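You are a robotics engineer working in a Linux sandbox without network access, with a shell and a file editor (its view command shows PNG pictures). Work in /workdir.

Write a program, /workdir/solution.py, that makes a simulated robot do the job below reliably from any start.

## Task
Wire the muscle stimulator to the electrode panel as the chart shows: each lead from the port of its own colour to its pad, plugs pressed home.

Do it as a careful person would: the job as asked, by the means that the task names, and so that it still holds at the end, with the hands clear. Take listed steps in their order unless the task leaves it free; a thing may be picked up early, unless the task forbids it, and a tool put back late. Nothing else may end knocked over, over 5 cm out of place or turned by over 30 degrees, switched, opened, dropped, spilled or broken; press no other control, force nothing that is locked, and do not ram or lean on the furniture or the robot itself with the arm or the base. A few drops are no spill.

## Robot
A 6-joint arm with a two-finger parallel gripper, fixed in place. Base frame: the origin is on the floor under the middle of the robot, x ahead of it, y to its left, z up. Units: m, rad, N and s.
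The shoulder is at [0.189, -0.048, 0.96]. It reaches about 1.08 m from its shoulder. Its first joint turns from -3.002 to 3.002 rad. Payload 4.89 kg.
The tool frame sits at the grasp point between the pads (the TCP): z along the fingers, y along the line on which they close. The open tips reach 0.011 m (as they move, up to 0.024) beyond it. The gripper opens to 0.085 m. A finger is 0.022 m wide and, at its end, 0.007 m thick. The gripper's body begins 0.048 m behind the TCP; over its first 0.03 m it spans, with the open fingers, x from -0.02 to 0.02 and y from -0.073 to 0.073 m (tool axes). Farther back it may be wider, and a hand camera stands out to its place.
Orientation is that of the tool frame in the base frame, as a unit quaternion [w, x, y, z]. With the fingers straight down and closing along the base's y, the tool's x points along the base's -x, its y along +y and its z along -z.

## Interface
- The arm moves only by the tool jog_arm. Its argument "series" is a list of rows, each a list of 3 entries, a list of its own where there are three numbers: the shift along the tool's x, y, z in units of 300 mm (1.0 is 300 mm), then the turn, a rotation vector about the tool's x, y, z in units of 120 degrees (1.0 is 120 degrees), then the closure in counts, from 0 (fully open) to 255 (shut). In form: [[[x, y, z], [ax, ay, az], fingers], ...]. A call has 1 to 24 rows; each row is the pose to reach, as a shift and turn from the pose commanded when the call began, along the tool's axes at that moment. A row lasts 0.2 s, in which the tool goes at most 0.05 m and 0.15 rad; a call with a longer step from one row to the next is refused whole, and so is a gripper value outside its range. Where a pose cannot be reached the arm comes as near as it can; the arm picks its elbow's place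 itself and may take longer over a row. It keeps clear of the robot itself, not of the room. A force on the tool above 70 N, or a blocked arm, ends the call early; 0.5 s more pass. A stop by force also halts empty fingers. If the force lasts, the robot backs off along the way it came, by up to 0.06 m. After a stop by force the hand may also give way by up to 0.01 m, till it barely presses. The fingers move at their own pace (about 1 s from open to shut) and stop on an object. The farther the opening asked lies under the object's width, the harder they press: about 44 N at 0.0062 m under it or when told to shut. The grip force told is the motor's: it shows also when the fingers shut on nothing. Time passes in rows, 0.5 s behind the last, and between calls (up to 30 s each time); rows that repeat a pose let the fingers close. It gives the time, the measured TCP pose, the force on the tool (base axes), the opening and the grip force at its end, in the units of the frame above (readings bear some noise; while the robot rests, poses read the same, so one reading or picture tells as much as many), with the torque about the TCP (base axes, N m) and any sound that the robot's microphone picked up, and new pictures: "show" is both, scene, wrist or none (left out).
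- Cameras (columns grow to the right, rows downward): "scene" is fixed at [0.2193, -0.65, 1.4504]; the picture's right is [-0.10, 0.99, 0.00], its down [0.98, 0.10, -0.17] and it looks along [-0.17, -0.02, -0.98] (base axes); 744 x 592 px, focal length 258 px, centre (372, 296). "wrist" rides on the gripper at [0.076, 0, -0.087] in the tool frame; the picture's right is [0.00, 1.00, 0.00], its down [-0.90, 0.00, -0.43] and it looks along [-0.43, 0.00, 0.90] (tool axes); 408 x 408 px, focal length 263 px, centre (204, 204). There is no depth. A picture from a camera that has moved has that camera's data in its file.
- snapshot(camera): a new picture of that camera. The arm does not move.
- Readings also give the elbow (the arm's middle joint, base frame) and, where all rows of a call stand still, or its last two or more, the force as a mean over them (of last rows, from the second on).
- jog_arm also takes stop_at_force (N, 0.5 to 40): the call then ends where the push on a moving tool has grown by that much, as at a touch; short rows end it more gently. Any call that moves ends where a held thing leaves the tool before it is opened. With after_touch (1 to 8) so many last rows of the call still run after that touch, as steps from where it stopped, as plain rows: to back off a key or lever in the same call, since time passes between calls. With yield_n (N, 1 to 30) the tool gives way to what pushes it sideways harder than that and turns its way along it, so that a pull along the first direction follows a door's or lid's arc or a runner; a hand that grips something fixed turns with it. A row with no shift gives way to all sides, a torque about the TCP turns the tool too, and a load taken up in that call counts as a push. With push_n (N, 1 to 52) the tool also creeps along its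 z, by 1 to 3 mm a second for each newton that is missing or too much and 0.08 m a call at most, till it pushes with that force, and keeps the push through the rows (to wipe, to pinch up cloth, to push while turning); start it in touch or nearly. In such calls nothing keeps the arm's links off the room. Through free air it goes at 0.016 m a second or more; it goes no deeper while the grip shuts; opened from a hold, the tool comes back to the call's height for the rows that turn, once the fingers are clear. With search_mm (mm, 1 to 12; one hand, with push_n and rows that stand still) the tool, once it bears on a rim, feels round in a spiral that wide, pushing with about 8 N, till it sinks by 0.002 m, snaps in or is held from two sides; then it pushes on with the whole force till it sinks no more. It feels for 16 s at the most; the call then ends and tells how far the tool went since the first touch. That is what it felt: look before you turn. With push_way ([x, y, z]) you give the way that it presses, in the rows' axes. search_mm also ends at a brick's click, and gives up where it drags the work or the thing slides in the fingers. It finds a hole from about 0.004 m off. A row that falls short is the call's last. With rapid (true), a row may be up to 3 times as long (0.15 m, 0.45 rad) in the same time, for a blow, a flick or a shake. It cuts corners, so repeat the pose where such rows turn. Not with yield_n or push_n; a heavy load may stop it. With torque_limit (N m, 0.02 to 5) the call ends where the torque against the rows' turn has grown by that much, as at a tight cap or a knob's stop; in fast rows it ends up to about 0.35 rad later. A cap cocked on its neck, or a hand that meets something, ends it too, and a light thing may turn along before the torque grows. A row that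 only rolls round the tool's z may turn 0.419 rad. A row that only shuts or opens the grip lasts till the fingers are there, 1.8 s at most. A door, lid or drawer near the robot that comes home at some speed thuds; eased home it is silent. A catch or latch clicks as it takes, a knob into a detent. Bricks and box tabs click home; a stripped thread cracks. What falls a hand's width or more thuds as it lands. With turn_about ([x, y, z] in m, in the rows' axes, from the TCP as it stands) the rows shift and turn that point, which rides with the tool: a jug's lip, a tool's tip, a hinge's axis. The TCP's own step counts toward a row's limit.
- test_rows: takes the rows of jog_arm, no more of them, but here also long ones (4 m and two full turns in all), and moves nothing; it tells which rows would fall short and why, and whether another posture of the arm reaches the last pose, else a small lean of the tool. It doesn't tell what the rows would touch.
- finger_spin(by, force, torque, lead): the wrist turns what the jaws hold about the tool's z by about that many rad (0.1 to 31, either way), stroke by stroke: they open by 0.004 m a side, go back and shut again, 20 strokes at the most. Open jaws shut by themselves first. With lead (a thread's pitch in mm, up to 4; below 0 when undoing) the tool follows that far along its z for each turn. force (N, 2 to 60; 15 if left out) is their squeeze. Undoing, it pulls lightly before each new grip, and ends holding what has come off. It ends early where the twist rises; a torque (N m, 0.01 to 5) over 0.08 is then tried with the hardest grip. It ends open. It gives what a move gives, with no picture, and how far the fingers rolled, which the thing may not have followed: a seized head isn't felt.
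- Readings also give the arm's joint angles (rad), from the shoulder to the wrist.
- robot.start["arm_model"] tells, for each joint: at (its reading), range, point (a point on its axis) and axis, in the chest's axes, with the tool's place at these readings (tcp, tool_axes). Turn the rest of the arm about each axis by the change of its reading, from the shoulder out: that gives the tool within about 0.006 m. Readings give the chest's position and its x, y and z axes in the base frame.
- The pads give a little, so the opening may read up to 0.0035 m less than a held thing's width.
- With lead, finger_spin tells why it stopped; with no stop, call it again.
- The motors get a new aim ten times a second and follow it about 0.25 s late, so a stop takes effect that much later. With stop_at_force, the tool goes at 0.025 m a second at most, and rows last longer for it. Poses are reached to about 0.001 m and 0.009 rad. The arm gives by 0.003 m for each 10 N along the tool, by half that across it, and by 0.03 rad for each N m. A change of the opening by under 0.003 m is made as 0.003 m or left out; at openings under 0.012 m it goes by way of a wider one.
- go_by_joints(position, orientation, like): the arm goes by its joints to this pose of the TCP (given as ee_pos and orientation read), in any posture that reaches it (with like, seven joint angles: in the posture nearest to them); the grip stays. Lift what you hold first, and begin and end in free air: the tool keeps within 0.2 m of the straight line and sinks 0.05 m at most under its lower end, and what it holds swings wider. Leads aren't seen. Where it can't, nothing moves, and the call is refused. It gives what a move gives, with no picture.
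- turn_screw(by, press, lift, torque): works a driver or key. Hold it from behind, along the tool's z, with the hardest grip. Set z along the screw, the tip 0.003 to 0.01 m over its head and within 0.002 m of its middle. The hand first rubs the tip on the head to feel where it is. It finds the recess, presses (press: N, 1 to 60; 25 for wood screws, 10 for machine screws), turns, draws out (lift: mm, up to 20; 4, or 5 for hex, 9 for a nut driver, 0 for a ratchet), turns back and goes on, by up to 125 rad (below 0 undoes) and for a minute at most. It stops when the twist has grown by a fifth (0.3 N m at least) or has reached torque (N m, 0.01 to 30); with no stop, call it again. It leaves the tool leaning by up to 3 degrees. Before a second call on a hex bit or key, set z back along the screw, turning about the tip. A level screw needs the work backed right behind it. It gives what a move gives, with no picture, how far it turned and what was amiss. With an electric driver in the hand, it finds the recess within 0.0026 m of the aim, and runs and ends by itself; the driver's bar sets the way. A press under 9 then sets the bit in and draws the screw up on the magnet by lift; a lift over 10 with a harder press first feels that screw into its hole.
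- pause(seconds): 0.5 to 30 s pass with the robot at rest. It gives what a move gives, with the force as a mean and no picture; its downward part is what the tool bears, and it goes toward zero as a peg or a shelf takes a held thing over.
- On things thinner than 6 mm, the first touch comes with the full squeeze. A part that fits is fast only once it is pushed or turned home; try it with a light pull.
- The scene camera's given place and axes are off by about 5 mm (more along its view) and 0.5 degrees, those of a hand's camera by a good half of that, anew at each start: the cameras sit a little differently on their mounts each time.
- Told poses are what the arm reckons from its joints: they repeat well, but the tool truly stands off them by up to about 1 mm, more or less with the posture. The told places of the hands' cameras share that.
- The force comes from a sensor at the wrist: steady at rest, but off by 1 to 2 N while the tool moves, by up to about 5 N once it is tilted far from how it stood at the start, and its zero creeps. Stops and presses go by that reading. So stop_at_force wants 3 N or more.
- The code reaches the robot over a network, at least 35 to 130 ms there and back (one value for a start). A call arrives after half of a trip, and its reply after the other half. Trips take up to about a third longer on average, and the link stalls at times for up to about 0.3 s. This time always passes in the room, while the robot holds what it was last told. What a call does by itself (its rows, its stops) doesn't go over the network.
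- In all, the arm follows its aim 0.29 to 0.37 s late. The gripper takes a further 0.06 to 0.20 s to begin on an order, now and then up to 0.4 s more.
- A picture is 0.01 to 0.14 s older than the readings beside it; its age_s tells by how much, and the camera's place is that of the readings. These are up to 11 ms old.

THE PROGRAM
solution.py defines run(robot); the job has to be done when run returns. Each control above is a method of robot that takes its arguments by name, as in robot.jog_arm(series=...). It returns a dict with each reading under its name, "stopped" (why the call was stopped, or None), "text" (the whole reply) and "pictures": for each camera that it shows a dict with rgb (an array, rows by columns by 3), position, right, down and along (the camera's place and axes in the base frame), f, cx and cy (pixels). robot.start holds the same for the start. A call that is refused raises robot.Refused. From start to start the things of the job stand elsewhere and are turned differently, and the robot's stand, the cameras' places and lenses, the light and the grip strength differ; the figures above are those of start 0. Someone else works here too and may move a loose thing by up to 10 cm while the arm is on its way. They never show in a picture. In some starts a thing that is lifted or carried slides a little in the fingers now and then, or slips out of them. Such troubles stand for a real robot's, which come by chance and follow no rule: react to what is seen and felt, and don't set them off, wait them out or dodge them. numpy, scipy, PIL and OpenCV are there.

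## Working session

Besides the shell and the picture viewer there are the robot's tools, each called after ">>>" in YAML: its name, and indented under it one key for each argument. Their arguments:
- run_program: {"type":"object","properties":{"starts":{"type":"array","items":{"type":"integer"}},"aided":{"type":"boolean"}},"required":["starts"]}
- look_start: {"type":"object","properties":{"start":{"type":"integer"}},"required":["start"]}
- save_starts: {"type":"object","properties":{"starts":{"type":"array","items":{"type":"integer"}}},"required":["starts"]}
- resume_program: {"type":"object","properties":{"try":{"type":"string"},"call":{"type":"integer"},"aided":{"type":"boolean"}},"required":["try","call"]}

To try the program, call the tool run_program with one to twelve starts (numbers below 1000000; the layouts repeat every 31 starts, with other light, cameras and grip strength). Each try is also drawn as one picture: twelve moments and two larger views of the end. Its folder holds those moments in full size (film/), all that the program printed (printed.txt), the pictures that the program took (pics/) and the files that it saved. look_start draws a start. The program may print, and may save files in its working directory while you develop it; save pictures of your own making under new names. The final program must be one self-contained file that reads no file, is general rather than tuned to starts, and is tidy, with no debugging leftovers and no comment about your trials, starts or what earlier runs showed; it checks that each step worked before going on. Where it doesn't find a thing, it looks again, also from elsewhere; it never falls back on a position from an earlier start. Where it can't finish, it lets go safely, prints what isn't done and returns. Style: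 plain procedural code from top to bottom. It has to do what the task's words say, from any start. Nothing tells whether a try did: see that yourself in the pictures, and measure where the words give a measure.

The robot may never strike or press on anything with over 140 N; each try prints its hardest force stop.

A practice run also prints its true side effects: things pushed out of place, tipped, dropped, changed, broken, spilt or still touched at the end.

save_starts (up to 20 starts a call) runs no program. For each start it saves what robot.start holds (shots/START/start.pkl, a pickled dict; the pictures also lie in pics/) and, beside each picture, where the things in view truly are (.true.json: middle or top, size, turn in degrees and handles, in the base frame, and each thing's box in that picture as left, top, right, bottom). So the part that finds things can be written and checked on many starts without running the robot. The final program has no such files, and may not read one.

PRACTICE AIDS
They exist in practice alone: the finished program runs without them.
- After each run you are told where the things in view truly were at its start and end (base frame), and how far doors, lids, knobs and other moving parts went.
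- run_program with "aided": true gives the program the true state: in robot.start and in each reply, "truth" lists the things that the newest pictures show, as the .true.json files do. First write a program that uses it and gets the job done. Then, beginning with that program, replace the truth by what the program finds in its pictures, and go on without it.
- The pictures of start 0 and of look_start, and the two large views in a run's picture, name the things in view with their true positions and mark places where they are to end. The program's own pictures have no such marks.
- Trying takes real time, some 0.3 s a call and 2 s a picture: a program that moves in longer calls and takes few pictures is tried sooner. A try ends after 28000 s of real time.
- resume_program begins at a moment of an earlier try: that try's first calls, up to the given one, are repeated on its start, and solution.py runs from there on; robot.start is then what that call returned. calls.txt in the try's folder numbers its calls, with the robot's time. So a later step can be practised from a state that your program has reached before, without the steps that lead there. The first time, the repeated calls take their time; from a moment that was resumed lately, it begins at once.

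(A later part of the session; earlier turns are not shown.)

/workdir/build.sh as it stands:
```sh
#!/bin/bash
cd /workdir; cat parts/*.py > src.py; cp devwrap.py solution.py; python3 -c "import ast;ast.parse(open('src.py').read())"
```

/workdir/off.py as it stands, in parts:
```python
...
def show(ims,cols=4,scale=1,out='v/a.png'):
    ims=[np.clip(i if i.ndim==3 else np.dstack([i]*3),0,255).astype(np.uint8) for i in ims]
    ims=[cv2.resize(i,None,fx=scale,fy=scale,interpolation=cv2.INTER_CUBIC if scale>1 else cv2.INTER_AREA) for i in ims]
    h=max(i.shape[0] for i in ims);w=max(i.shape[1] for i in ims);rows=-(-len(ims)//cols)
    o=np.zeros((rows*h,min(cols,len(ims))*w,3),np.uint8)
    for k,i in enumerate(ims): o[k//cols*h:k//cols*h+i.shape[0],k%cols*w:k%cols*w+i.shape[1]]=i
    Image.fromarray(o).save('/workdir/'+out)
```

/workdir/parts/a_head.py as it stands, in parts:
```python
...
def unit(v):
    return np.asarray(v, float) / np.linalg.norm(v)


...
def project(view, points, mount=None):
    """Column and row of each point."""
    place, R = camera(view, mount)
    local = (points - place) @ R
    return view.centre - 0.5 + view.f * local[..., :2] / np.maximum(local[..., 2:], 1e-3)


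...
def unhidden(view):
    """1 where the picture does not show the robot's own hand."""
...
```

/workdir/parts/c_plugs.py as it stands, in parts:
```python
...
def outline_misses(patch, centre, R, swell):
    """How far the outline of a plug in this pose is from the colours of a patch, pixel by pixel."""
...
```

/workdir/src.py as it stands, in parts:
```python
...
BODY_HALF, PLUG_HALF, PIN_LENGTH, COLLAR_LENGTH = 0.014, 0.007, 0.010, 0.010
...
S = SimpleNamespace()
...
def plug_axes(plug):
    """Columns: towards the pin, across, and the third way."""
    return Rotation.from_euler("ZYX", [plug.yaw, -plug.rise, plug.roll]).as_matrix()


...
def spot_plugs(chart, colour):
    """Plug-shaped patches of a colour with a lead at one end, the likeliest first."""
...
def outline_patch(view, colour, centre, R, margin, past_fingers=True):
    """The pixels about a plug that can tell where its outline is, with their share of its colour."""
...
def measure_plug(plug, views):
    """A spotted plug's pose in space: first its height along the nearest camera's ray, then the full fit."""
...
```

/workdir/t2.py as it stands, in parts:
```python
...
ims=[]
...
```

```bash
cd /workdir && cat parts/c_plugs.py parts/d_room.py
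```

```text
# ---------------------------------------------------------------- plugs and leads in the pictures

def plug_axes(plug):
    """Columns: towards the pin, across, and the third way."""
    return Rotation.from_euler("ZYX", [plug.yaw, -plug.rise, plug.roll]).as_matrix()


def table_map(views, centre, half_x, half_y):
    """The table from above in millimetre cells, each from the nearest camera that sees it."""
    grid = plane_grid(np.r_[centre[:2], S.table + PLUG_HALF], S.front + np.pi / 2, half_x, half_y, 0.001)
    shades, nearest = np.zeros(grid.shape[:2] + (2,), np.float32), np.full(grid.shape[:2], np.inf)
    for view in views:
        values, seen = sample(view, tint(view), grid)
        taken = np.zeros(view.rgb.shape[:2], np.uint8)
        for k, number in {(0, port) for port in range(5)} | S.filled:
            rim = socket(k, number) + 0.017 * np.array([level(angle) for angle in np.linspace(0, 6, 16)])
            rim = np.vstack([rim, rim + 0.04 * UP]) if (k, number) in S.filled else rim
            cv2.fillConvexPoly(taken, cv2.convexHull(np.round(project(view, rim)).astype(np.int32)), 1)
        values[sample(view, taken, grid)[0] > 0] = 0
        distance = np.where(seen, np.linalg.norm(grid - camera(view)[0], axis=-1), np.inf)
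        shades[distance < nearest] = values[distance < nearest]
        nearest = np.minimum(nearest, distance)
    return SimpleNamespace(grid=grid, shares=colour_shares(shades), views=views,
                           bare=np.isfinite(nearest) & (np.linalg.norm(shades, axis=-1) < 0.2))


def cell_of(chart, points):
    """Row and column of points on a table map."""
    offset = (np.asarray(points) - chart.grid[0, 0]) / 0.001
    return np.stack([offset @ unit(chart.grid[1, 0] - chart.grid[0, 0]),
                     offset @ unit(chart.grid[0, 1] - chart.grid[0, 0])])


def spot_plugs(chart, colour):
    """Plug-shaped patches of a colour with a lead at one end, the likeliest first."""
    share = chart.shares[..., colour]
    blob = cv2.GaussianBlur(share, (0, 0), 4.5)
    peaks = (blob == cv2.dilate(blob, np.ones((25, 25)))) & (blob > 0.5) & (blob > cv2.blur(share, (45, 45)) + 0.25)
    share = cv2.GaussianBlur(share, (0, 0), 0.8)
    yaws = np.arange(0, 2 * np.pi, 0.1)
    starts = np.array(list(itertools.product(np.arange(-8, 9, 2.0), (-1.5, 0.0, 1.5)))) @ [1, 1j]

    def under(peak, alongs, acrosses):
        offsets = np.add.outer(np.asarray(alongs), 1j * np.asarray(acrosses))
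        spots = (starts[:, None, None] + offsets) * np.exp(1j * yaws)[:, None, None, None]
        return ndimage.map_coordinates(share, [peak[0] + spots.imag, peak[1] + spots.real], order=1)

    plugs = []
    for peak in np.argwhere(peaks):
        body = under(peak, range(-12, 13, 3), (-4.5, 0, 4.5)).mean((2, 3))
        sides = under(peak, range(-12, 13, 4), (-13, 13)).mean((2, 3))
        ahead = under(peak, (20, 23, 26), (-4, 0, 4)).mean((2, 3))
        shoulders = under(peak, (-21, -25), (-9, 9)).mean((2, 3))
        tail = under(peak, range(-34, -17, 4), (-3, -1.5, 0, 1.5, 3)).max(3).mean(2)
        scores = body - sides - 0.7 * ahead - 0.7 * shoulders + 0.4 * tail
        turn, start = np.unravel_index(scores.argmax(), scores.shape)
        yaw = yaws[turn] + bearing(chart.grid[0, 1] - chart.grid[0, 0])
        centre = chart.grid[tuple(peak)] + 0.001 * (starts[start].real * level(yaw)
                                                    + starts[start].imag * level(yaw + np.pi / 2))
        if scores.max() > 0.7 and (centre - S.middle) @ level(S.front) > -0.11:
            plugs.append(SimpleNamespace(colour=colour, centre=centre, yaw=yaw, rise=0.0, roll=0.0,
                                         score=scores.max()))
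    plugs.sort(key=lambda plug: -plug.score)
    return [plug for k, plug in enumerate(plugs)
            if all(np.linalg.norm(plug.centre - other.centre) > 0.02 for other in plugs[:k])]


def outline_patch(view, colour, centre, R, margin, past_fingers=True):
    """The pixels about a plug that can tell where its outline is, with their share of its colour."""
    ends = project(view, centre + np.outer([BODY_HALF + 0.002, -BODY_HALF - 0.003], R[:, 0]))
    scale = view.f / np.linalg.norm(centre - camera(view)[0])
    near = np.zeros(view.rgb.shape[:2], np.uint8)
    cv2.line(near, *[tuple(int(c) for c in end.round()) for end in ends], 1, int(2 * scale * (PLUG_HALF + margin)))
    rows, columns = np.nonzero(near * unhidden(view) if past_fingers else near)
    shares = colour_shares(tint(view)[rows, columns])
    own = shares[:, colour]
    usable = (shares.max(1) < 0.4) | (own > 0)
    full = max(0.5, np.percentile(own, 85)) if len(own) else 1.0
    return view, np.c_[columns, rows][usable].astype(float), np.minimum(own[usable] / full, 1)


def outline_misses(patch, centre, R, swell):
    """How far the outline of a plug in this pose is from the colours of a patch, pixel by pixel."""
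    view, pixels, share = patch
    corners = np.array(list(itertools.product((-1, 1), repeat=3))) * (np.array([BODY_HALF, PLUG_HALF, PLUG_HALF]) - 0.001)
    scale = view.f / ((centre - camera(view)[0]) @ camera(view)[1][:, 2])
    drawn = project(view, centre + corners @ R.T)
    hull = drawn[cv2.convexHull(drawn.astype(np.float32), returnPoints=False)[:, 0]]
    edges = np.roll(hull, -1, axis=0) - hull
    normals = np.c_[edges[:, 1], -edges[:, 0]] / np.linalg.norm(edges, axis=1, keepdims=True).clip(1e-6)
    body = (pixels @ normals.T - (hull * normals).sum(1)).max(1) - 0.001 * scale
    root, end = project(view, centre - np.outer([BODY_HALF, BODY_HALF + 0.025], R[:, 0]))
    part = np.clip((pixels - root) @ (end - root) / ((end - root) @ (end - root) + 1e-6), 0, 1)
    radius = np.interp(part, [0.0, 0.3, 0.5], [0.0036, 0.003, LEAD_RADIUS])
    collar = np.linalg.norm(pixels - root - part[:, None] * (end - root), axis=1) - radius * scale
    return 0.5 - 0.5 * np.tanh((np.minimum(body, collar) - swell) / 1.3) - share


def fit_plug(plug, views):
    """The pose of a loose plug that fits its outlines in the views; its misfit is near 0 if all agree."""
    def build(x):
        return SimpleNamespace(colour=plug.colour, centre=x[:3].copy(), yaw=x[3], rise=x[4], roll=x[5])

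    def misses(x):
        R = plug_axes(build(x))
        lying = [(x[2] - S.table - PLUG_HALF) / 0.002, x[4] / 0.15, x[5] / 0.2, (x[6] - 0.3) / 0.3]
        return np.concatenate([outline_misses(patch, x[:3], R, x[6]) for patch in patches] + [0.3 * np.array(lying)])

    x = np.r_[plug.centre, plug.yaw, plug.rise, plug.roll, 0.3]
    for margin in (0.009, 0.005):
        patches = [outline_patch(view, plug.colour, x[:3], plug_axes(build(x)), margin) for view in views]
        patches = [patch for patch in patches if len(patch[2]) > 60]
        fit = optimize.least_squares(misses, x, x_scale=[0.001] * 3 + [0.1] * 3 + [0.5], loss="soft_l1",
                                     f_scale=0.3, max_nfev=25)
        x = fit.x
    fitted = build(x)
    fitted.misfit = np.sqrt(np.mean(fit.fun ** 2)) if patches else 1.0
    return fitted


def measure_plug(plug, views):
    """A spotted plug's pose in space: first its height along the nearest camera's ray, then the full fit."""
    def body(centre):
        return centre + plane_grid(np.zeros(3), plug.yaw, 0.012, 0.004, 0.004)

    views = sorted((view for view in views if sample(view, tint(view), body(plug.centre))[1].all()),
                   key=lambda view: np.linalg.norm(camera(view)[0] - plug.centre))[:3]
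    if not views:
        return None
    places = [on_plane(views[0], project(views[0], plug.centre), S.table + PLUG_HALF + lift)
              for lift in np.arange(0, 0.07, 0.004)]
    covered = [sum(colour_shares(sample(view, tint(view), body(place))[0])[..., plug.colour].mean() for view in views)
               - 2 * (place[2] - S.table) for place in places]
    plug.centre = places[int(np.argmax(covered))]
    return fit_plug(plug, views)


def fit_held(view, hold):
    """The plug's middle and pitch in the fingers, as [x, z, angle of the pin from z], and the misfit."""
    place, R = view.tool

    def posed(x):
        way = np.array([np.sin(x[2]), 0.0, np.cos(x[2])])
        return place + R @ [x[0], x[3], x[1]], R @ np.column_stack([way, [0, 1, 0], np.cross(way, [0, 1, 0])])

    def misses(x):
        as_before = [*(x[:2] - hold.seat[:2]) / 0.001, (x[2] - hold.seat[2]) / 0.02, x[3] / 0.001, (x[4] - 0.6) / 0.4]
        return np.r_[outline_misses(patch, *posed(x), x[4]), 0.5 * np.array(as_before)]

    x = np.r_[hold.seat, 0.0, 0.6]
    for margin in (0.012, 0.004):
        patch = outline_patch(view, hold.colour, *posed(x), margin, past_fingers=False)
        fit = optimize.least_squares(misses, x, x_scale=[0.001, 0.001, 0.1, 0.001, 0.5], loss="soft_l1",
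                                     f_scale=0.3, max_nfev=25)
        x = fit.x
    log("held", x, np.sqrt(np.mean(fit.fun[:-5] ** 2)).round(3))
    return x[:3], np.sqrt(np.mean(fit.fun[:-5] ** 2))


def covered_length(chart, ends):
    """For how many millimetres the lead between two plugs is hidden under other loose leads."""
    colour = ends[0].colour
    loose = [other for other in range(5) if other != colour and (0, other) not in S.filled]
    own, foreign = chart.shares[..., colour], chart.shares[..., loose].sum(-1)
    cost = np.where(foreign > 0.4, 1.0, np.where(own > 0.35, 0.0, 0.3)) + 1e-4
    cost[(chart.shares.sum(-1) > 0.4) & (foreign + own < 0.4)] = 0.01
    usable = cv2.dilate((chart.shares.sum(-1) > 0.3).astype(np.uint8), np.ones((5, 5))) > 0
    index = np.cumsum(usable).reshape(usable.shape) - 1
    links = [(index[a][both], index[b][both], (cost[a][both] + cost[b][both]) / 2)
             for a, b in ((np.s_[1:], np.s_[:-1]), (np.s_[:, 1:], np.s_[:, :-1])) for both in [usable[a] & usable[b]]]
    first, second, weights = (np.concatenate(column) for column in zip(*links))
    graph = sparse.csr_matrix((weights, (first, second)), shape=(usable.sum(),) * 2)
    cells = cell_of(chart, [plug.centre + 0.01 * level(plug.yaw) for plug in ends]).round().astype(int)
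    source, target = index[tuple(np.clip(cells, 0, np.array(usable.shape)[:, None] - 1))]
    return min(dijkstra(graph, directed=False, indices=source)[target], 20.0)


# ---------------------------------------------------------------- keeping clear

def between(start, end, count):
    return np.linspace(np.asarray(start, float), np.asarray(end, float), count)


def hand_balls(gap):
    """Balls (x, y, z, radius) in the tool's frame that cover the hand; the fingers' have no radius."""
    key = round(gap, 3)
    if key not in S.hands:
        points = []
        for block in hand_blocks(key):
            for face in np.split(block, 2):
                points += [between(a, b, int(np.linalg.norm(a - b) / 0.006) + 2)[1:]
                           for a, b in zip(face, np.roll(face, 1, axis=0))]
            points.append(sum(np.split(block, 2)) / 2)
        points = np.vstack(points)
        S.hands[key] = np.vstack([np.c_[points, np.zeros(len(points))],
                                  between([0, 0, -0.115, 0.04], [0, 0, -0.27, 0.044], 7),
                                  between([0.045, 0, -0.117, 0.008], [0.081, 0, -0.098, 0.019], 3),
                                  between([-0.042, 0, -0.096, 0.02], [-0.042, 0, -0.11, 0.02], 2)])
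    return S.hands[key]


def body_balls(pose, gap):
    """Balls that cover the hand, the wrist and the forearm; None out of reach."""
    arm = arm_posture(pose)
    if arm is None:
        return None
    hand = hand_balls(gap)
    links = np.vstack([between(arm.wrist, arm.knuckle, 4), between(arm.knuckle, arm.knuckle - 0.15 * arm.side, 5),
                       between(arm.knuckle - 0.127 * arm.side, arm.elbow, 10)])
    return np.vstack([np.c_[pose[:3] + hand[:, :3] @ axes(pose).T, hand[:, 3]], np.c_[links, np.full(len(links), 0.05)]])


def block_distance(points, centre, R, half):
    outside = abs((points - centre) @ R) - half
    return np.linalg.norm(np.maximum(outside, 0), axis=-1) + np.minimum(outside.max(-1), 0)


def box_distance(points):
    return np.min([block_distance(points, box.top - box.kind.height * UP, Rotation.from_rotvec(box.yaw * UP).as_matrix(),
                                  [*box.kind.half, box.kind.height]) for box in S.boxes], axis=0)


def hard_room(balls, plugs=()):
    """The least distance from the balls to the boxes, the charts behind them, and plugs; the table counts too."""
    points, radii = balls[:, :3], balls[:, 3]
    height = points[:, 2] - S.table
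    corners = np.vstack([box_points(box, np.multiply(box.kind.half, [[1, 1], [-1, 1], [1, -1], [-1, -1]]))
                         for box in S.boxes])
    charts = points @ level(S.front) - (corners @ level(S.front)).min() + 0.3 * height + 0.01
    distances = [box_distance(points), np.maximum(charts, height - 0.33), np.where(radii > 0, height - 0.005, height + 0.01)]
    distances += [block_distance(points, socket(*where) + 0.02 * UP, np.eye(3), [0.008, 0.008, 0.02]) for where in S.filled]
    distances += [block_distance(points, plug.centre, plug_axes(plug), [BODY_HALF + 0.004, PLUG_HALF, PLUG_HALF])
                  for plug in plugs]
    return (np.min(distances, axis=0) - radii).min()


def arches():
    """Points about where the leads that are plugged in stand in the air."""
    points = []
    for colour, pad in enumerate(S.pads):
        ends = [socket(*where) + 0.038 * UP for where in ((0, colour), (1, pad)) if where in S.filled]
        if len(ends) == 2:
            height = np.sqrt(max(0.2 * LEAD_LENGTH ** 2 - np.sum((ends[1] - ends[0]) ** 2) / 4, 0.002))
            turn = np.linspace(0, np.pi, 30)[:, None]
            points.append(ends[0] + (ends[1] - ends[0]) * (1 - np.cos(turn)) / 2 + height * np.sin(turn) * UP)
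        elif ends:
            points.append(between(ends[0], ends[0] + 0.08 * UP, 6))
    return np.vstack(points) if points else np.zeros((0, 3))


def brushing(balls):
    """How much the balls crowd the standing leads."""
    points = arches()
    room = (spatial.distance.cdist(points, balls[:, :3]) - balls[:, 3]).min(1)
    return np.square(np.clip(1 - room / 0.035, 0, 2)).sum()


def hazard(poses, gap, hold=None):
    """The price of a way: for brushing leads, straining the held one, and nearing hard things."""
    prices = []
    for pose in poses:
        balls = body_balls(pose, gap)
        if balls is None:
            return np.inf
        strain = 0.0
        if hold:
            pin, collar = (pose[:3] + axes(pose) @ held_point(hold, along) for along in (0.022, -0.024))
            balls = np.vstack([balls, np.r_[pin, 0.002]])
            if hold.anchor:
                strain = np.linalg.norm(collar - socket(*hold.anchor) - 0.038 * UP) - (LEAD_LENGTH - 0.07)
        prices.append(brushing(balls) + 20000 * max(0.0, 0.003 - hard_room(balls)) + 300 * max(0.0, strain))
    return max(prices) + 0.1 * sum(prices) + 0.01 * len(poses)


def best_way(start, end, gap, hold=None):
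    """The stops of the least hazardous of a few ways, with its price."""
    best = np.inf, [end]
    for rise, out in ((0, 0), (0.04, 0), (0.02, 0.06), (0.1, 0), (0.06, 0.12), (0.2, 0), (0.16, 0.12)):
        height = max(min(start[2], end[2]) + rise, min(max(start[2], end[2]), S.table + 0.14 + rise))
        stops = [shifted(pose, max(0.0, height - pose[2]) * UP + out * level(S.front)) for pose in (start, end)]
        stops = stops + [end] if rise else [end]
        price = hazard(route(start, *stops), gap, hold)
        best = min(best, (price, stops), key=lambda way: way[0])
        if best[0] < 1.0:
            break
    return best


def travel(end):
    """Go to a pose with the hand empty; False if there is no way or the arm was stopped."""
    price, stops = best_way(here(), end, S.reading["finger_gap"])
    log("travel", round(price, 1), len(stops))
    return price < 200 and move(*stops)


def look(target, distance, heading, slant=0.0):
    """A picture of the target from about there, or None."""
    for more, turn in itertools.product((0.0, 0.15, 0.3, 0.45), (0.0, 0.3, -0.3)):
        pose = viewpoint(target, distance, heading + turn, slant + more)
        if hazard([pose], S.reading["finger_gap"]) < 3 and travel(pose):
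            return snapshot()
    return None
```

```bash
cd /workdir && cat parts/e_work.py parts/z_run.py; cat t2.py
```

```text
# ---------------------------------------------------------------- taking a plug

def survey():
    """Look over the bench: the boxes, the loose plugs, and which sockets stand open."""
    set_grip(OPEN)
    high = look(bench(0.0, 0.1), 0.52, S.front)
    if high is None:
        raise GiveUp("the arm cannot get over the bench")
    for k, box in enumerate(S.boxes):
        seen = locate_box(high, box, 0.13, 0.6)
        log("box", k, seen and (round(seen.score, 2), seen.top - box.top, round(wrap(seen.yaw - box.yaw), 3), list(seen.holes)))
        if seen and (np.linalg.norm(seen.top - box.top) > 0.004 or abs(wrap(seen.yaw - box.yaw)) > 0.05):
            S.boxes[k] = seen
    wanted = [colour for colour in range(5) if free_sockets(colour)]
    chart = table_map([high], bench(0.0, 0.16), 0.46, 0.27)
    aheads = [(plug.centre - S.middle) @ level(S.front) for colour in wanted for plug in spot_plugs(chart, colour)]
    ahead = np.clip((min(aheads) + max(aheads)) / 2, 0.15, 0.3) if aheads else 0.18
    views = [high] + [look(bench(right, ahead), 0.33, S.front) for right in (0.2, 0.0, -0.2)]
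    chart = table_map([view for view in views if view], bench(0.0, 0.16), 0.46, 0.27)
    chart.plugs = []
    for colour in wanted:
        plugs = [measure_plug(plug, chart.views) for plug in spot_plugs(chart, colour)[:4]]
        for plug in plugs:
            log("plug", plug and (colour, plug.centre, round(plug.yaw, 2), round(plug.rise, 2), round(plug.roll, 2), round(plug.misfit, 2)))
        plugs = sorted((plug for plug in plugs if plug and plug.misfit < 0.25), key=lambda plug: plug.misfit)
        chart.plugs += plugs[:len(free_sockets(colour))]
    return chart


def free_sockets(colour):
    return [where for where in ((0, colour), (1, S.pads[colour])) if where not in S.filled]


def held_point(hold, along):
    """A point on the held plug's axis, in the tool's frame."""
    x, z, angle = hold.seat
    return np.array([x + along * np.sin(angle), 0.0, z + along * np.cos(angle)])


def grasp_pose(plug, grasp):
    """The pose whose fingertips take the plug's body, clear of its front face and of what it lies on."""
    pose = np.array([0.0, 0.0, 0.0, plug.yaw + grasp.skew, grasp.lean + np.clip(plug.rise, -0.3, 0.15)])
    along = BODY_HALF - 0.004 - 2 * PAD_HALF_WIDTH * np.cos(grasp.lean)
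    corner = plug.centre + along * plug_axes(plug)[:, 0] + (grasp.lift - PLUG_HALF) * UP
    corner[2] = max(corner[2], S.table + grasp.lift)
    return shifted(pose, corner - axes(pose) @ [-PAD_HALF_WIDTH, 0.0, PAD_TIP])


def foreign_cells(chart, colour):
    """The points of the table that other loose leads cover."""
    others = [other for other in range(5) if other != colour and len(free_sockets(other)) == 2]
    return chart.grid[chart.shares[..., others].sum(-1) > 0.5]


def plan_grasp(chart, plug):
    """The best way to take a plug with the hand leaning back; None if the fingers find no room."""
    others = [other for other in chart.plugs if 0.008 < np.linalg.norm(other.centre - plug.centre) < 0.15]
    cells = (foreign_cells(chart, plug.colour) - plug.centre) @ Rotation.from_rotvec(plug.yaw * UP).as_matrix()
    beside = abs(cells[abs(cells[:, 0] + 0.005) < 0.012, 1]).min(initial=1.0)
    grasps = []
    for lean, gap, skew in itertools.product((0.785, 0.7, 0.61), (0.027, 0.021), (0.0, 0.1, -0.1, 0.18, -0.18)):
        crowded = beside < gap / 2 + 0.009
        grasp = SimpleNamespace(lean=lean, gap=gap + 0.03 * abs(skew), skew=skew, lift=0.0052 if crowded else 0.0022)
        pose = grasp_pose(plug, grasp)
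        balls = body_balls(pose, grasp.gap)
        if balls is None or any(arm_posture(shifted(pose, 0.08 * UP) + [0, 0, 0, turn, 0]) is None for turn in (-0.03, 0.03)):
            continue
        grasp.room = hard_room(balls, others)
        grasp.price = (1500 * max(0.0, 0.004 - grasp.room) + 0.3 * brushing(balls) + 8 * (0.785 - lean)
                       + 100 * (0.027 - gap) + 15 * abs(skew) + 1.5 * crowded)
        if grasp.room > 0.0008:
            grasps.append(grasp)
    return min(grasps, key=lambda grasp: grasp.price, default=None)


def sight_again(plug, view):
    """The plug as a new picture shows it, or None if it no longer lies there."""
    near = table_map([view], on_plane(view, project(view, plug.centre), S.table + PLUG_HALF), 0.05, 0.05)
    for spotted in spot_plugs(near, plug.colour):
        centre = on_plane(view, project(view, spotted.centre), plug.centre[2])
        if np.linalg.norm(centre - plug.centre) < 0.012 and abs(wrap(spotted.yaw - plug.yaw)) < 0.4:
            return SimpleNamespace(colour=plug.colour, centre=centre, yaw=spotted.yaw, rise=plug.rise, roll=plug.roll)
    return None


def holding():
    return abs(S.reading["finger_gap"] - 2 * PLUG_HALF) < 0.0022


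def take(chart, plug, grasp):
    """Take a plug off the table; how it sits in the fingers, or None."""
    set_grip(grip_for(grasp.gap))
    if not travel(shifted(grasp_pose(plug, grasp), 0.08 * UP)):
        return None
    views = sorted(chart.views, key=lambda view: np.linalg.norm(camera(view)[0] - plug.centre))[:2]
    for height in (0.018, 0.0):
        view = snapshot()
        seen = sight_again(plug, view)
        if seen is None:
            log("plug has gone")
            rise_clear()
            return None
        unmoved = np.linalg.norm(seen.centre - plug.centre) < 0.004
        plug = fit_plug(seen, [view] + views * int(unmoved))
        log("refit", plug.centre, round(plug.yaw, 3), round(plug.rise, 2), round(plug.roll, 2), round(plug.misfit, 2), unmoved)
        pose = grasp_pose(plug, grasp)
        if arm_posture(pose) is None:
            rise_clear()
            return None
        if height:
            move(shifted(pose, 0.045 * UP))
            move(shifted(pose, height * UP), stop_at_force=6)
        else:
            move(shifted(pose, 0.017 * UP))
            move(pose, stop_at_force=6)
    log("down", here() - unwound(pose), S.reading["force"], S.reading["stopped"])
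    if here()[2] > pose[2] + 0.003:
        rise_clear()
        return None
    set_grip(SHUT)
    log("gap", S.reading["finger_gap"], S.reading["grip_force"], S.reading["force"])
    if not holding():
        set_grip(grip_for(grasp.gap))
        rise_clear()
        return None
    place, R = tool()
    middle, way = R.T @ (plug.centre - place), R.T @ plug_axes(plug)[:, 0]
    anchors = [where for where in ((0, plug.colour), (1, S.pads[plug.colour])) if where in S.filled]
    hold = SimpleNamespace(colour=plug.colour, seat=np.array([middle[0], middle[2], np.arctan2(way[0], way[2])]),
                           taken_at=here(), anchor=anchors[0] if anchors else None)
    log("seat", hold.seat)
    move(shifted(here(), 0.06 * UP), step=0.025)
    if not holding():
        return None
    seat, misfit = fit_held(snapshot(), hold)
    hold.seat = seat
    return hold


def rise_clear():
    move(shifted(here(), 0.08 * UP))


def put_back(hold):
    """Lay the held plug down where it was taken."""
    if S.reading["finger_gap"] > 0.002:
        above = shifted(hold.taken_at, 0.06 * UP)
        move(*best_way(here(), above, 2 * PLUG_HALF, hold)[1], step=0.025)
        move(shifted(hold.taken_at, 0.002 * UP), stop_at_force=4)
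    set_grip(grip_for(0.024))
    rise_clear()


# ---------------------------------------------------------------- plugging in

def pin_pose(hold, point, heading):
    """The pose that holds the plug upright with its pin's tip at a point."""
    pose = np.array([0.0, 0.0, 0.0, heading, -hold.seat[2]])
    return shifted(pose, point - axes(pose) @ held_point(hold, BODY_HALF + PIN_LENGTH))


def plan_approach(hold, where):
    """The side from which to come to a socket, and the stops on the way there."""
    hole = socket(*where)
    options = []
    for turn in np.arange(-1.4, 1.41, 0.2):
        heading = S.front + turn
        hover = pin_pose(hold, hole + 0.045 * UP, heading)
        stays = [hover, pin_pose(hold, hole + 0.004 * UP, heading)] + [shifted(hover, out * level(heading)) for out in (0.04, 0.08)]
        options.append((hazard(stays[:2], 0.022, hold) + 0.5 * hazard(stays[2:], 0.022) + 1.5 * abs(turn), heading, hover))
    ways = []
    for price, heading, hover in sorted(options, key=lambda option: option[0])[:3]:
        for out in (0.17, 0.11, 0.05):
            stage = shifted(hover, out * level(heading) + 0.01 * UP)
            first, stops = best_way(here(), stage, 2 * PLUG_HALF, hold)
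            last = hazard(line(stage, hover), 2 * PLUG_HALF, hold)
            ways.append((2 * price + first + last - (0 if hold.anchor else 40 * out), heading, stops + [hover]))
    return min(ways, key=lambda way: way[0])


def heard_snap():
    return any(word in row for row in S.reading["text"].splitlines() if row.startswith("heard")
               for word in ("snap", "click"))


def press_home(hold, hole, heading, search):
    """Set the pin on the hole and press; True if the plug has snapped in."""
    above = pin_pose(hold, hole + 0.005 * UP, heading)
    move(above, step=0.02)
    if not holding():
        return False
    move(above)
    move(shifted(above, -0.014 * UP), stop_at_force=4)
    flush = above[2] - 0.005 - PIN_LENGTH
    log("touch", here() - unwound(above), S.reading["force"], S.reading["stopped"])
    if not holding() or here()[2] > above[2]:
        return False
    jog([[[0, 0, 0], [0, 0, 0], SHUT]] * 5, push_n=26, search_mm=search, push_way=list(tool()[1].T @ -UP))
    log("pushed", here() - unwound(above), round(here()[2] - flush, 4), heard_snap(), S.reading["stopped"], S.reading["finger_gap"])
    return heard_snap()


def let_go(heading):
    """Open beside the standing plug and draw back from it."""
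    set_grip(grip_for(0.023))
    pose = here()
    move(shifted(pose, 0.025 * level(heading) + 0.02 * UP), shifted(pose, 0.1 * level(heading) + 0.04 * UP), step=0.025)


def plug_in(hold, where):
    """Carry the held plug to its socket and press it home; True if it is in."""
    k, number = where
    heading = None
    for search in (4, 7, 10, 12):
        if heading is None:
            price, heading, stops = plan_approach(hold, where)
            log("approach", round(price, 1), round(wrap(heading - S.front), 2), len(stops))
            if price > 400:
                return False
        else:
            stops = [shifted(here(), 0.015 * UP), pin_pose(hold, socket(*where) + 0.045 * UP, heading)]
        if not move(*stops, step=0.025) or not holding():
            log("carry stopped", S.reading["stopped"], S.reading["finger_gap"])
            return False
        view = snapshot()
        box = locate_box(view, S.boxes[k], 0.015, 0.1)
        log("box", box and (round(box.score, 2), box.top - S.boxes[k].top, list(box.holes)))
        if box is None:
            return False
        S.boxes[k] = box
        hole = on_plane(view, box.holes[number], box.top[2]) if number in box.holes else socket(*where)
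        seat, misfit = fit_held(view, hold)
        if misfit < 0.2:
            hold.seat = seat
        if press_home(hold, hole, heading, search):
            let_go(heading)
            return True
        if not holding():
            return False
    return False


# ---------------------------------------------------------------- the job

def choose(chart):
    """The next plug, its socket and its grasp: a lead once begun, else one that lies on top, back pads first."""
    options = []
    for colour in range(5):
        sockets = free_sockets(colour)
        plugs = [plug for plug in chart.plugs if plug.colour == colour]
        if not sockets or not plugs:
            continue
        plug = min(plugs, key=lambda plug: (plug.centre - S.middle) @ (socket(1, S.pads[colour]) - socket(0, colour)))
        pad = socket(1, S.pads[colour]) - S.boxes[1].top
        price = 120 * pad @ level(S.front) + 6 * pad @ level(S.front + np.pi / 2) + 4 * S.failures[colour]
        if len(sockets) == 1:
            price -= 100
        else:
            hidden = covered_length(chart, plugs) if len(plugs) == 2 else 1.5
            log("lead", colour, "hidden", round(hidden, 2))
            price += 15 * np.clip(hidden - 0.7, 0, 2.5) + 0.1 * hidden
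        grasp = plan_grasp(chart, plug)
        log("option", colour, round(price, 1), grasp)
        options.append((price + (min(grasp.price, 6) if grasp else 6), plug, sockets[0], grasp))
    return min(options, key=lambda option: option[0])[1:] if options else None


def wire():
    S.boxes = search_boxes()
    S.table = S.boxes[1].top[2] - PANEL.height
    set_bench()
    calibrate()
    S.pads = read_chart()
    print("chart:", ", ".join(f"port {port + 1} to pad {PAD_NAMES[pad]}" for port, pad in enumerate(S.pads)))
    for _ in range(16):
        if len(S.filled) == 10:
            break
        chart = survey()
        choice = choose(chart)
        if choice is None:
            break
        plug, where, grasp = choice
        log("CHOICE", plug.colour, where)
        if grasp is None:
            break
        hold = take(chart, plug, grasp)
        if hold and plug_in(hold, where):
            S.filled.add(where)
            continue
        log("FAILED")
        S.failures[plug.colour] += 1
        if hold:
            put_back(hold)
    survey()
    log("FILLED", len(S.filled))


def run(robot):
    S.robot, S.reading, S.grip, S.mount = robot, robot.start, OPEN, np.zeros(6)
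    S.joint_range = np.delete(np.array(robot.start["arm_model"]["range"], float), 2, axis=0)
    S.hands, S.filled, S.pads, S.failures = {}, set(), [], [0] * 5
    wire()
from off import *
import time
B=lambda k,t,y: SimpleNamespace(kind=k,top=np.array(t),yaw=y)
ims=[]
for run,boxes,idx in (('007_start0',[B(STIMULATOR,[.54,-.354,.785],4.81),B(PANEL,[.544,-.638,.772],4.63)],[(0,8),(0,10),(0,12),(1,14),(1,16),(1,18)]),
   ('007_start24',[B(STIMULATOR,[.799,-.509,.785],3.07),B(PANEL,[.524,-.545,.772],3.27)],[(0,6),(0,8),(1,10),(1,12),(1,14)]),
   ('007_start5',[B(STIMULATOR,[.744,-.596,.785],2.97),B(PANEL,[.461,-.57,.772],3.1)],[(0,12),(0,14),(1,16),(1,18),(1,20)])):
    calls,V=load(run); S.boxes=boxes; S.hands, S.filled, S.pads, S.failures = {}, set(), [], [0] * 5
    S.table=0.74; set_bench()
    seq=[V[i] for k,i in idx]
    if len(seq)==5: seq.insert(1,None)
    seq+=list(V.values())[-5:]; it=iter(seq); src.look=lambda *a: next(it); src.set_grip=lambda c:0
    calibrate(); S.pads=read_chart(); print(S.pads, np.degrees(np.angle(S.palette)),abs(S.palette))
    t=time.time(); chart=survey(); print('t',time.time()-t)
    for p in chart.plugs:
        e=min((p.centre-np.array(t['centre']) for t in calls[0][2]['truth'] if 'plug' in t['name']),key=np.linalg.norm); print((e*1000).round(1),end=' ')
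    t=time.time(); c=choose(chart); print('t',time.time()-t, c[0].colour)
    ims.append(chart.shares@np.array([[0,255,0],[255,0,0],[255,255,0],[0,80,255],[255,128,0]])+40*chart.bare[...,None])
show(ims,3,0.7)
```

```bash
cd /workdir && python3 - <<'E'
import re
p='parts/c_plugs.py'; s=open(p).read()
s=s.replace("""        lying = [(x[2] - S.table - PLUG_HALF) / 0.002, x[4] / 0.15, x[5] / 0.2, (x[6] - 0.3) / 0.3]
        return np.concatenate([outline_misses(patch, x[:3], R, x[6]) for patch in patches] + [0.3 * np.array(lying)])
""","""        clearance = x[2] - S.table - PLUG_HALF - BODY_HALF * abs(np.sin(x[4]))
        lying = [clearance / 0.004, min(clearance, 0) / 0.0002, x[4] / 0.3, x[5] / 0.4, (x[6] - 0.3) / 1.5]
        return np.concatenate([outline_misses(patch, x[:3], R, x[6]) for patch in patches] + 4 * [0.3 * np.array(lying)])
""")
open(p,'w').write(s)
E
./build.sh; python3 t2.py 2>&1 | cut -c1-400
```

```text
   mount [-0.0018 -0.0008  0.0003 -0.0011  0.0008  0.0017] 0.739230122239741 0.1036334908688612
[np.int64(3), np.int64(2), np.int64(0), np.int64(4), np.int64(1)] [ 130.4869    2.1393   49.3903 -136.8752   22.9388] [0.4466 0.6401 0.655  0.5654 0.5959]
   box 0 (0.89, array([-0.0008,  0.0005,  0.    ]), np.float64(0.001), [0, 1, 2, 3, 4])
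   box 1 (0.88, array([0.0005, 0.0006, 0.    ]), np.float64(0.001), [0, 2, 3, 4])
   plug (0, array([ 0.3094, -0.2399,  0.7421]), np.float64(1.58), np.float64(0.0), np.float64(0.12), np.float64(0.33))
   plug (0, array([ 0.3421, -0.7007,  0.747 ]), np.float64(-1.51), np.float64(-0.06), np.float64(-0.1), np.float64(0.08))
   plug (1, array([ 0.436 , -0.7161,  0.7459]), np.float64(-1.56), np.float64(-0.0), np.float64(0.07), np.float64(0.09))
   plug (1, array([ 0.4345, -0.2533,  0.7475]), np.float64(1.56), np.float64(-0.06), np.float64(-0.15), np.float64(0.07))
   plug (2, array([ 0.282 , -0.3513,  0.7459]), np.float64(1.88), np.float64(0.0), np.float64(0.12), np.float64(0.12))
   plug (2, array([ 0.4047, -0.7971,  0.7456]), np.float64(-1.34), np.float64(-0.0), np.float64(-0.02), np.float64(0.12))
   plug (3, array([ 0.2766, -0.6085,  0.7462]), np.float64(4.75), np.float64(0.0), np.float64(-0.18), np.float64(0.11))
   plug (3, array([ 0.3586, -0.169 ,  0.7457]), np.float64(1.77), np.float64(-0.0), np.float64(0.0), np.float64(0.09))
   plug (4, array([ 0.393 , -0.2448,  0.7466]), np.float64(1.58), np.float64(-0.03), np.float64(-0.06), np.float64(0.09))
   plug (4, array([ 0.3951, -0.7074,  0.7475]), np.float64(-1.58), np.float64(-0.09), np.float64(-0.1), np.float64(0.09))
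t 2.420167922973633
[1.1 0.3 0. ] [-0.5 -0.3  0.5] [ 1.   0.9 -1.1] [ 1.7  0.9 -1.4] [ 0.  -0.3 -1.1] [-0.4  0.  -1.3] [ 1.6 -0.5 -0.8] [0.1 0.6 0.5] [ 0.   0.2 -0.4]    lead 0 hidden 1.5
   option 0 14.4 namespace(lean=0.785, gap=0.027, skew=0.0, lift=0.0022, room=np.float64(0.013620433228152642), price=np.float64(0.0))
   lead 1 hidden 0.05
   option 1 0.1 namespace(lean=0.785, gap=0.027, skew=0.0, lift=0.0022, room=np.float64(0.005046253578313453), price=np.float64(0.0))
   lead 2 hidden 6.06
   option 2 33.0 namespace(lean=0.785, gap=0.027, skew=0.0, lift=0.0052, room=np.float64(0.01549473731609007), price=np.float64(1.5))
   lead 3 hidden 3.46
   option 3 43.1 namespace(lean=0.785, gap=0.027, skew=0.0, lift=0.0022, room=np.float64(0.012494737727023244), price=np.float64(0.0))
   lead 4 hidden 0.05
   option 4 -2.1 namespace(lean=0.785, gap=0.027, skew=0.0, lift=0.0052, room=np.float64(0.006278712588356246), price=np.float64(1.5))
t 0.20972919464111328 4
   mount [-0.0032 -0.0014  0.0003  0.0031 -0.0034 -0.0004] 0.7395825007151454 0.08239326530416545
[np.int64(3), np.int64(2), np.int64(0), np.int64(4), np.int64(1)] [ 132.0312    1.9926   49.4236 -138.1747   24.0416] [0.4431 0.6342 0.6631 0.5819 0.6203]
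   box 0 (0.82, array([-0.0004, -0.0009,  0.    ]), np.float64(-0.0), [1, 2, 3, 4])
   box 1 (0.9, array([-0.0005, -0.0005,  0.    ]), np.float64(0.0), [0, 2, 3, 4])
   plug (0, array([ 0.9491, -0.31  ,  0.7437]), np.float64(0.14), np.float64(-0.0), np.float64(-0.03), np.float64(0.27))
   plug (0, array([ 0.4881, -0.3378,  0.747 ]), np.float64(3.09), np.float64(0.03), np.float64(-0.05), np.float64(0.12))
   plug (1, array([ 0.4385, -0.4121,  0.7477]), np.float64(3.1), np.float64(-0.08), np.float64(0.07), np.float64(0.07))
   plug (1, array([ 0.9005, -0.4329,  0.7457]), np.float64(-0.04), np.float64(-0.0), np.float64(-0.05), np.float64(0.13))
   plug (2, array([ 0.8958, -0.2705,  0.7401]), np.float64(-0.01), np.float64(0.0), np.float64(-0.01), np.float64(0.52))
   plug (2, array([ 0.4317, -0.2672,  0.7465]), np.float64(-3.15), np.float64(-0.0), np.float64(-0.26), np.float64(0.11))
   plug (3, array([ 0.8007, -0.2871,  0.7451]), np.float64(0.04), np.float64(0.0), np.float64(0.09), np.float64(0.14))
   plug (3, array([ 0.3381, -0.2999,  0.746 ]), np.float64(-3.13), np.float64(0.0), np.float64(-0.16), np.float64(0.12))
   plug (4, array([ 0.8472, -0.3936,  0.7459]), np.float64(-0.07), np.float64(-0.0), np.float64(-0.04), np.float64(0.12))
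   plug (4, array([ 0.3852, -0.3622,  0.7448]), np.float64(3.07), np.float64(0.0), np.float64(-0.0), np.float64(0.16))
t 2.190523862838745
[ 0.1  0.2 -0. ] [ 0.5 -0.1  0.7] [-0.5 -0.9 -1.3] [-0.3 -0.2 -0.5] [-0.9  0.1 -1. ] [-1.3 -0.1 -1.9] [-0.8 -0.6 -1.1] [-0.8 -0.2 -2.2]    lead 0 hidden 1.5
   option 0 16.1 namespace(lean=0.785, gap=0.027, skew=0.0, lift=0.0022, room=np.float64(0.012722389770063338), price=np.float64(0.0))
   lead 1 hidden 0.05
   option 1 -0.0 namespace(lean=0.61, gap=0.0264, skew=-0.18, lift=0.0022, room=np.float64(0.0017231626431358088), price=np.float64(8.115256035296287))
   lead 2 hidden 1.5
   option 2 8.7 namespace(lean=0.785, gap=0.027, skew=0.0, lift=0.0022, room=np.float64(0.012494737785465273), price=np.float64(0.0))
   lead 3 hidden 0.05
   option 3 3.5 namespace(lean=0.785, gap=0.027, skew=0.0, lift=0.0052, room=np.float64(0.015494737229628122), price=np.float64(1.5))
   lead 4 hidden 0.05
   option 4 -4.0 namespace(lean=0.785, gap=0.027, skew=0.0, lift=0.0022, room=np.float64(0.012494737721217), price=np.float64(0.0))
t 0.20345759391784668 4
   mount [-0.0024 -0.0026 -0.0006  0.001   0.0001 -0.0001] 0.7402305670078582 0.05399834516938859
[np.int64(3), np.int64(2), np.int64(0), np.int64(4), np.int64(1)] [ 131.0349    1.9835   48.9601 -138.3548   23.3356] [0.4437 0.6445 0.6692 0.58   0.6326]
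   box 0 (0.82, array([-0.0006,  0.0004,  0.    ]), np.float64(0.001), [0, 1, 2, 3, 4])
   box 1 (0.88, array([-0.0006,  0.0005,  0.    ]), np.float64(0.001), [0, 2, 3, 4])
   plug (0, array([ 0.4499, -0.4098,  0.7471]), np.float64(3.21), np.float64(-0.0), np.float64(-0.0), np.float64(0.12))
   plug (0, array([ 0.9037, -0.3316,  0.7472]), np.float64(6.47), np.float64(0.0), np.float64(0.1), np.float64(0.15))
   plug (1, array([ 0.8742, -0.4526,  0.7453]), np.float64(6.32), np.float64(-0.0), np.float64(-0.17), np.float64(0.17))
   plug (1, array([ 0.4112, -0.4666,  0.7471]), np.float64(3.18), np.float64(0.0), np.float64(0.11), np.float64(0.1))
   plug (2, array([ 0.7649, -0.3744,  0.7471]), np.float64(6.42), np.float64(-0.0), np.float64(0.02), np.float64(0.13))
   plug (2, array([ 0.3052, -0.3716,  0.748 ]), np.float64(3.11), np.float64(0.06), np.float64(-0.01), np.float64(0.1))
   plug (3, array([ 0.9085, -0.4131,  0.7452]), np.float64(6.08), np.float64(0.0), np.float64(0.05), np.float64(0.18))
   plug (3, array([ 0.4541, -0.3248,  0.7472]), np.float64(9.23), np.float64(0.0), np.float64(-0.16), np.float64(0.11))
   plug (4, array([ 0.8386, -0.4111,  0.7474]), np.float64(6.27), np.float64(-0.01), np.float64(-0.03), np.float64(0.12))
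   plug (4, array([ 0.3766, -0.4281,  0.7475]), np.float64(3.18), np.float64(0.02), np.float64(0.05), np.float64(0.1))
t 2.4874236583709717
[-0.1 -0.8  0.1] [-1.3 -0.6  0.2] [ 0.2 -0.6  0.1] [ 0.2 -1.6 -1.7] [ 1.2 -0.6  1. ] [-1.1 -1.4  0.1] [-0.9 -0.8  0.2] [-0.5 -1.1 -1.8] [ 0.6 -1.1  0.5] [-0.4 -1.1  0.4]    lead 0 hidden 20.0
   option 0 43.3 namespace(lean=0.785, gap=0.027, skew=0.0, lift=0.0022, room=np.float64(0.012494737705793449), price=np.float64(0.0))
   lead 1 hidden 0.05
   option 1 -0.0 namespace(lean=0.785, gap=0.027, skew=0.0, lift=0.0022, room=np.float64(0.008228419676093411), price=np.float64(0.0))
   lead 2 hidden 0.05
   option 2 -3.6 namespace(lean=0.785, gap=0.027, skew=0.0, lift=0.0052, room=np.float64(0.015494738541070743), price=np.float64(1.5))
   lead 3 hidden 8.35
   option 3 41.9 namespace(lean=0.785, gap=0.027, skew=0.0, lift=0.0022, room=np.float64(0.006954492533202936), price=np.float64(0.0))
   lead 4 hidden 0.05
   option 4 -3.9 namespace(lean=0.785, gap=0.027, skew=0.0, lift=0.0052, room=np.float64(0.01569938502446299), price=np.float64(1.5))
t 0.2667865753173828 4
```

```bash
cd /workdir && cat > t3.py <<'E'
exec(open('t2.py').read().replace("ims.append(chart.shares","""
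    for colour in range(5):
      for sp in spot_plugs(chart,colour)[:2]:
        p=measure_plug(sp,chart.views)
        if p.misfit>0.17:
            for v in chart.views:
                c=project(v,p.centre).round().astype(int)
                if (c>-10).all() and (c<418).all():
                    im=np.pad(v.rgb*(0.5+0.5*unhidden(v))[...,None],((60,60),(60,60),(0,0)))[c[1]+30:c[1]+90,c[0]+30:c[0]+90].copy(); im[30,30]=255
                    ims2.append(im)
            ims2.append(np.zeros((60,60,3)))
    ims.append(chart.shares""").replace("ims=[]","ims=[];ims2=[];src.log=lambda *a:0"))
show(ims2,8,3)
E
python3 t3.py >/dev/null
```

```text
(no output)
```

View /workdir/v/a.png

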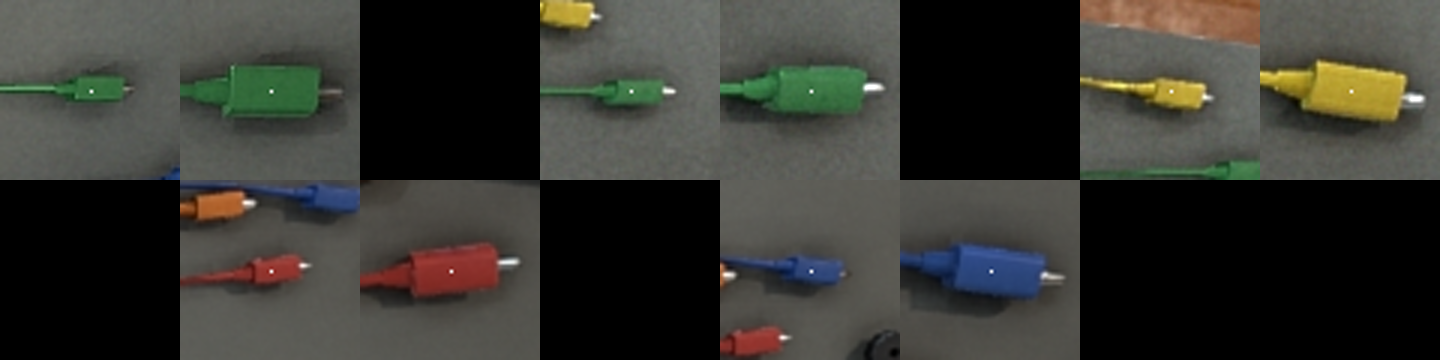

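```bash
cd /workdir && cat > t3.py <<'E'
exec(open('t2.py').read().replace("ims.append(chart.shares","""
    rows=[]
    for t in calls[0][2]['truth']:
        if 'plug' not in t['name']: continue
        colour=[c in t['name'] for c in ('green','red','yellow','blue','orange')].index(True)
        c=np.array(t['centre']); sp=min(spot_plugs(chart,colour),key=lambda p:np.linalg.norm(p.centre-c))
        for vi,v in enumerate(chart.views):
            px=project(v,c)
            if (px>12).all() and (px<396).all() and unhidden(v)[int(px[1]),int(px[0])]:
                R=plug_axes(sp); patch=outline_patch(v,colour,c,R,0.012)
                f=optimize.least_squares(lambda x: outline_misses(patch,c+[x[0],x[1],0],R,x[2]),[0,0,.3],x_scale=[.001,.001,.5],loss='soft_l1',f_scale=.3)
                d=project(v,c+[f.x[0],f.x[1],0])-px; r=px-v.centre
                rows.append((np.linalg.norm(r),vi,d@unit(r),np.cross(unit(r),d),f.x[2]))
    print(np.array(sorted(rows)).round(2))
    ims.append(chart.shares""").replace("ims=[]","ims=[];ims2=[];src.log=lambda *a:0"))
E
python3 t3.py 2>&1 | grep -v Deprec | cut -c1-100
```

```text
[np.int64(3), np.int64(2), np.int64(0), np.int64(4), np.int64(1)] [ 130.4869    2.1393   49.3903 -13
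t 2.338135004043579
[1.1 0.3 0. ] [-0.5 -0.3  0.5] [ 1.   0.9 -1.1] [ 1.7  0.9 -1.4] [ 0.  -0.3 -1.1] [-0.4  0.  -1.3] [
[[ 18.25   1.    -0.94  -0.56   0.4 ]
 [ 38.98   1.    -1.32   0.23   0.98]
 [ 44.27   3.    -0.02  -0.81   0.24]
 [ 63.     3.    -0.04   0.6    0.53]
 [ 93.28   1.    -1.53  -0.09   0.11]
 [101.92   1.    -1.96  -0.64   0.69]
 [119.2    0.    -1.21  -0.7    0.49]
 [122.74   0.    -1.06  -0.47   0.87]
 [131.39   0.    -0.65  -0.49   0.33]
 [132.22   0.    -0.16  -0.79   0.39]
 [135.3    3.    -0.21  -0.    -0.08]
 [136.08   0.    -1.08  -0.57   0.14]
 [138.9    0.    -0.08  -0.5    0.81]
 [144.53   0.    -0.21  -0.38   0.68]
 [147.27   3.    -0.69  -0.36   0.3 ]
 [162.48   3.    -0.57  -0.24   0.13]
 [167.38   0.    -1.57  -0.84   0.59]
 [172.21   0.    -0.29  -0.71   0.25]
 [192.1    0.    -0.57  -0.79   0.28]
 [194.13   1.    -1.37  -0.28  -0.38]
 [204.51   2.    -1.75  -1.14   0.08]
 [221.43   2.    -0.18  -0.72   0.45]]
[np.int64(3), np.int64(2), np.int64(0), np.int64(4), np.int64(1)] [ 132.0312    1.9926   49.4236 -13
t 2.269063949584961
[ 0.1  0.2 -0. ] [ 0.5 -0.1  0.7] [-0.5 -0.9 -1.3] [-0.3 -0.2 -0.5] [-0.9  0.1 -1. ] [-1.3 -0.1 -1.9
[[  6.7    3.    -0.75   0.23   0.54]
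 [ 29.59   1.    -0.34  -0.08   0.69]
 [ 60.83   3.    -0.61   0.63   0.33]
 [ 99.46   1.     0.14  -0.04   0.93]
 [111.12   3.     0.37  -1.27   0.92]
 [112.86   0.    -1.46   0.48   0.98]
 [113.55   1.    -0.28   0.16   0.03]
 [115.01   0.    -0.54  -0.04   0.72]
 [118.73   0.    -0.23  -0.18   0.59]
 [131.51   0.    -1.44  -0.51   0.6 ]
 [132.56   0.    -1.14   0.94   0.62]
 [134.56   3.    -1.52  -0.31   0.27]
 [134.71   3.    -0.35  -1.53   0.97]
 [157.67   0.    -0.56   0.12   0.8 ]
 [170.01   0.    -0.29  -0.14   0.62]
 [175.77   2.     0.39   0.22   0.37]
 [176.04   0.    -1.68  -0.32   0.88]
 [186.31   0.    -2.38   0.55   0.37]
 [187.42   1.    -0.37  -0.75   0.31]
 [188.12   1.    -1.36  -0.6    0.61]
 [201.76   0.    -0.03  -0.25   0.45]
 [210.72   2.    -2.42  -0.74   0.22]]
[np.int64(3), np.int64(2), np.int64(0), np.int64(4), np.int64(1)] [ 131.0349    1.9835   48.9601 -13
t 2.5040807723999023
[-0.1 -0.8  0.1] [-1.3 -0.6  0.2] [ 0.2 -0.6  0.1] [ 0.2 -1.6 -1.7] [ 1.2 -0.6  1. ] [-1.1 -1.4  0.1
[[ 11.2    1.     0.21  -0.01   0.69]
 [ 42.35   1.    -0.78  -0.35   1.06]
 [ 56.92   1.    -1.15   0.67   0.45]
 [ 72.48   3.    -0.55   0.77   0.53]
 [ 82.22   3.    -1.49   0.55   1.1 ]
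 [104.1    0.    -0.38  -0.24   0.45]
 [107.23   0.    -0.3    0.07   0.63]
 [121.39   0.    -0.83  -0.26   1.01]
 [125.46   3.    -0.87  -1.43   0.78]
 [126.91   3.    -1.3   -0.29   0.7 ]
 [133.57   0.    -0.46  -0.09   1.04]
 [134.74   1.    -0.77   0.39   0.96]
 [139.17   0.     0.32  -0.35   0.75]
 [140.77   1.    -0.5   -0.75   0.19]
 [142.45   0.    -1.43   0.22   0.97]
 [150.61   0.    -0.88   0.36   0.67]
 [168.18   2.    -0.39  -0.97   0.18]
 [178.19   0.    -1.34  -0.12   0.45]
 [185.29   0.    -0.31   0.3    0.86]
 [186.49   2.    -0.21  -0.43   0.28]
 [189.2    2.    -2.03   0.66   0.97]
 [202.72   0.    -1.9   -0.43   0.2 ]
 [203.93   3.    -1.5   -0.38   0.12]
 [222.74   2.     0.42  -0.95   0.39]]
```

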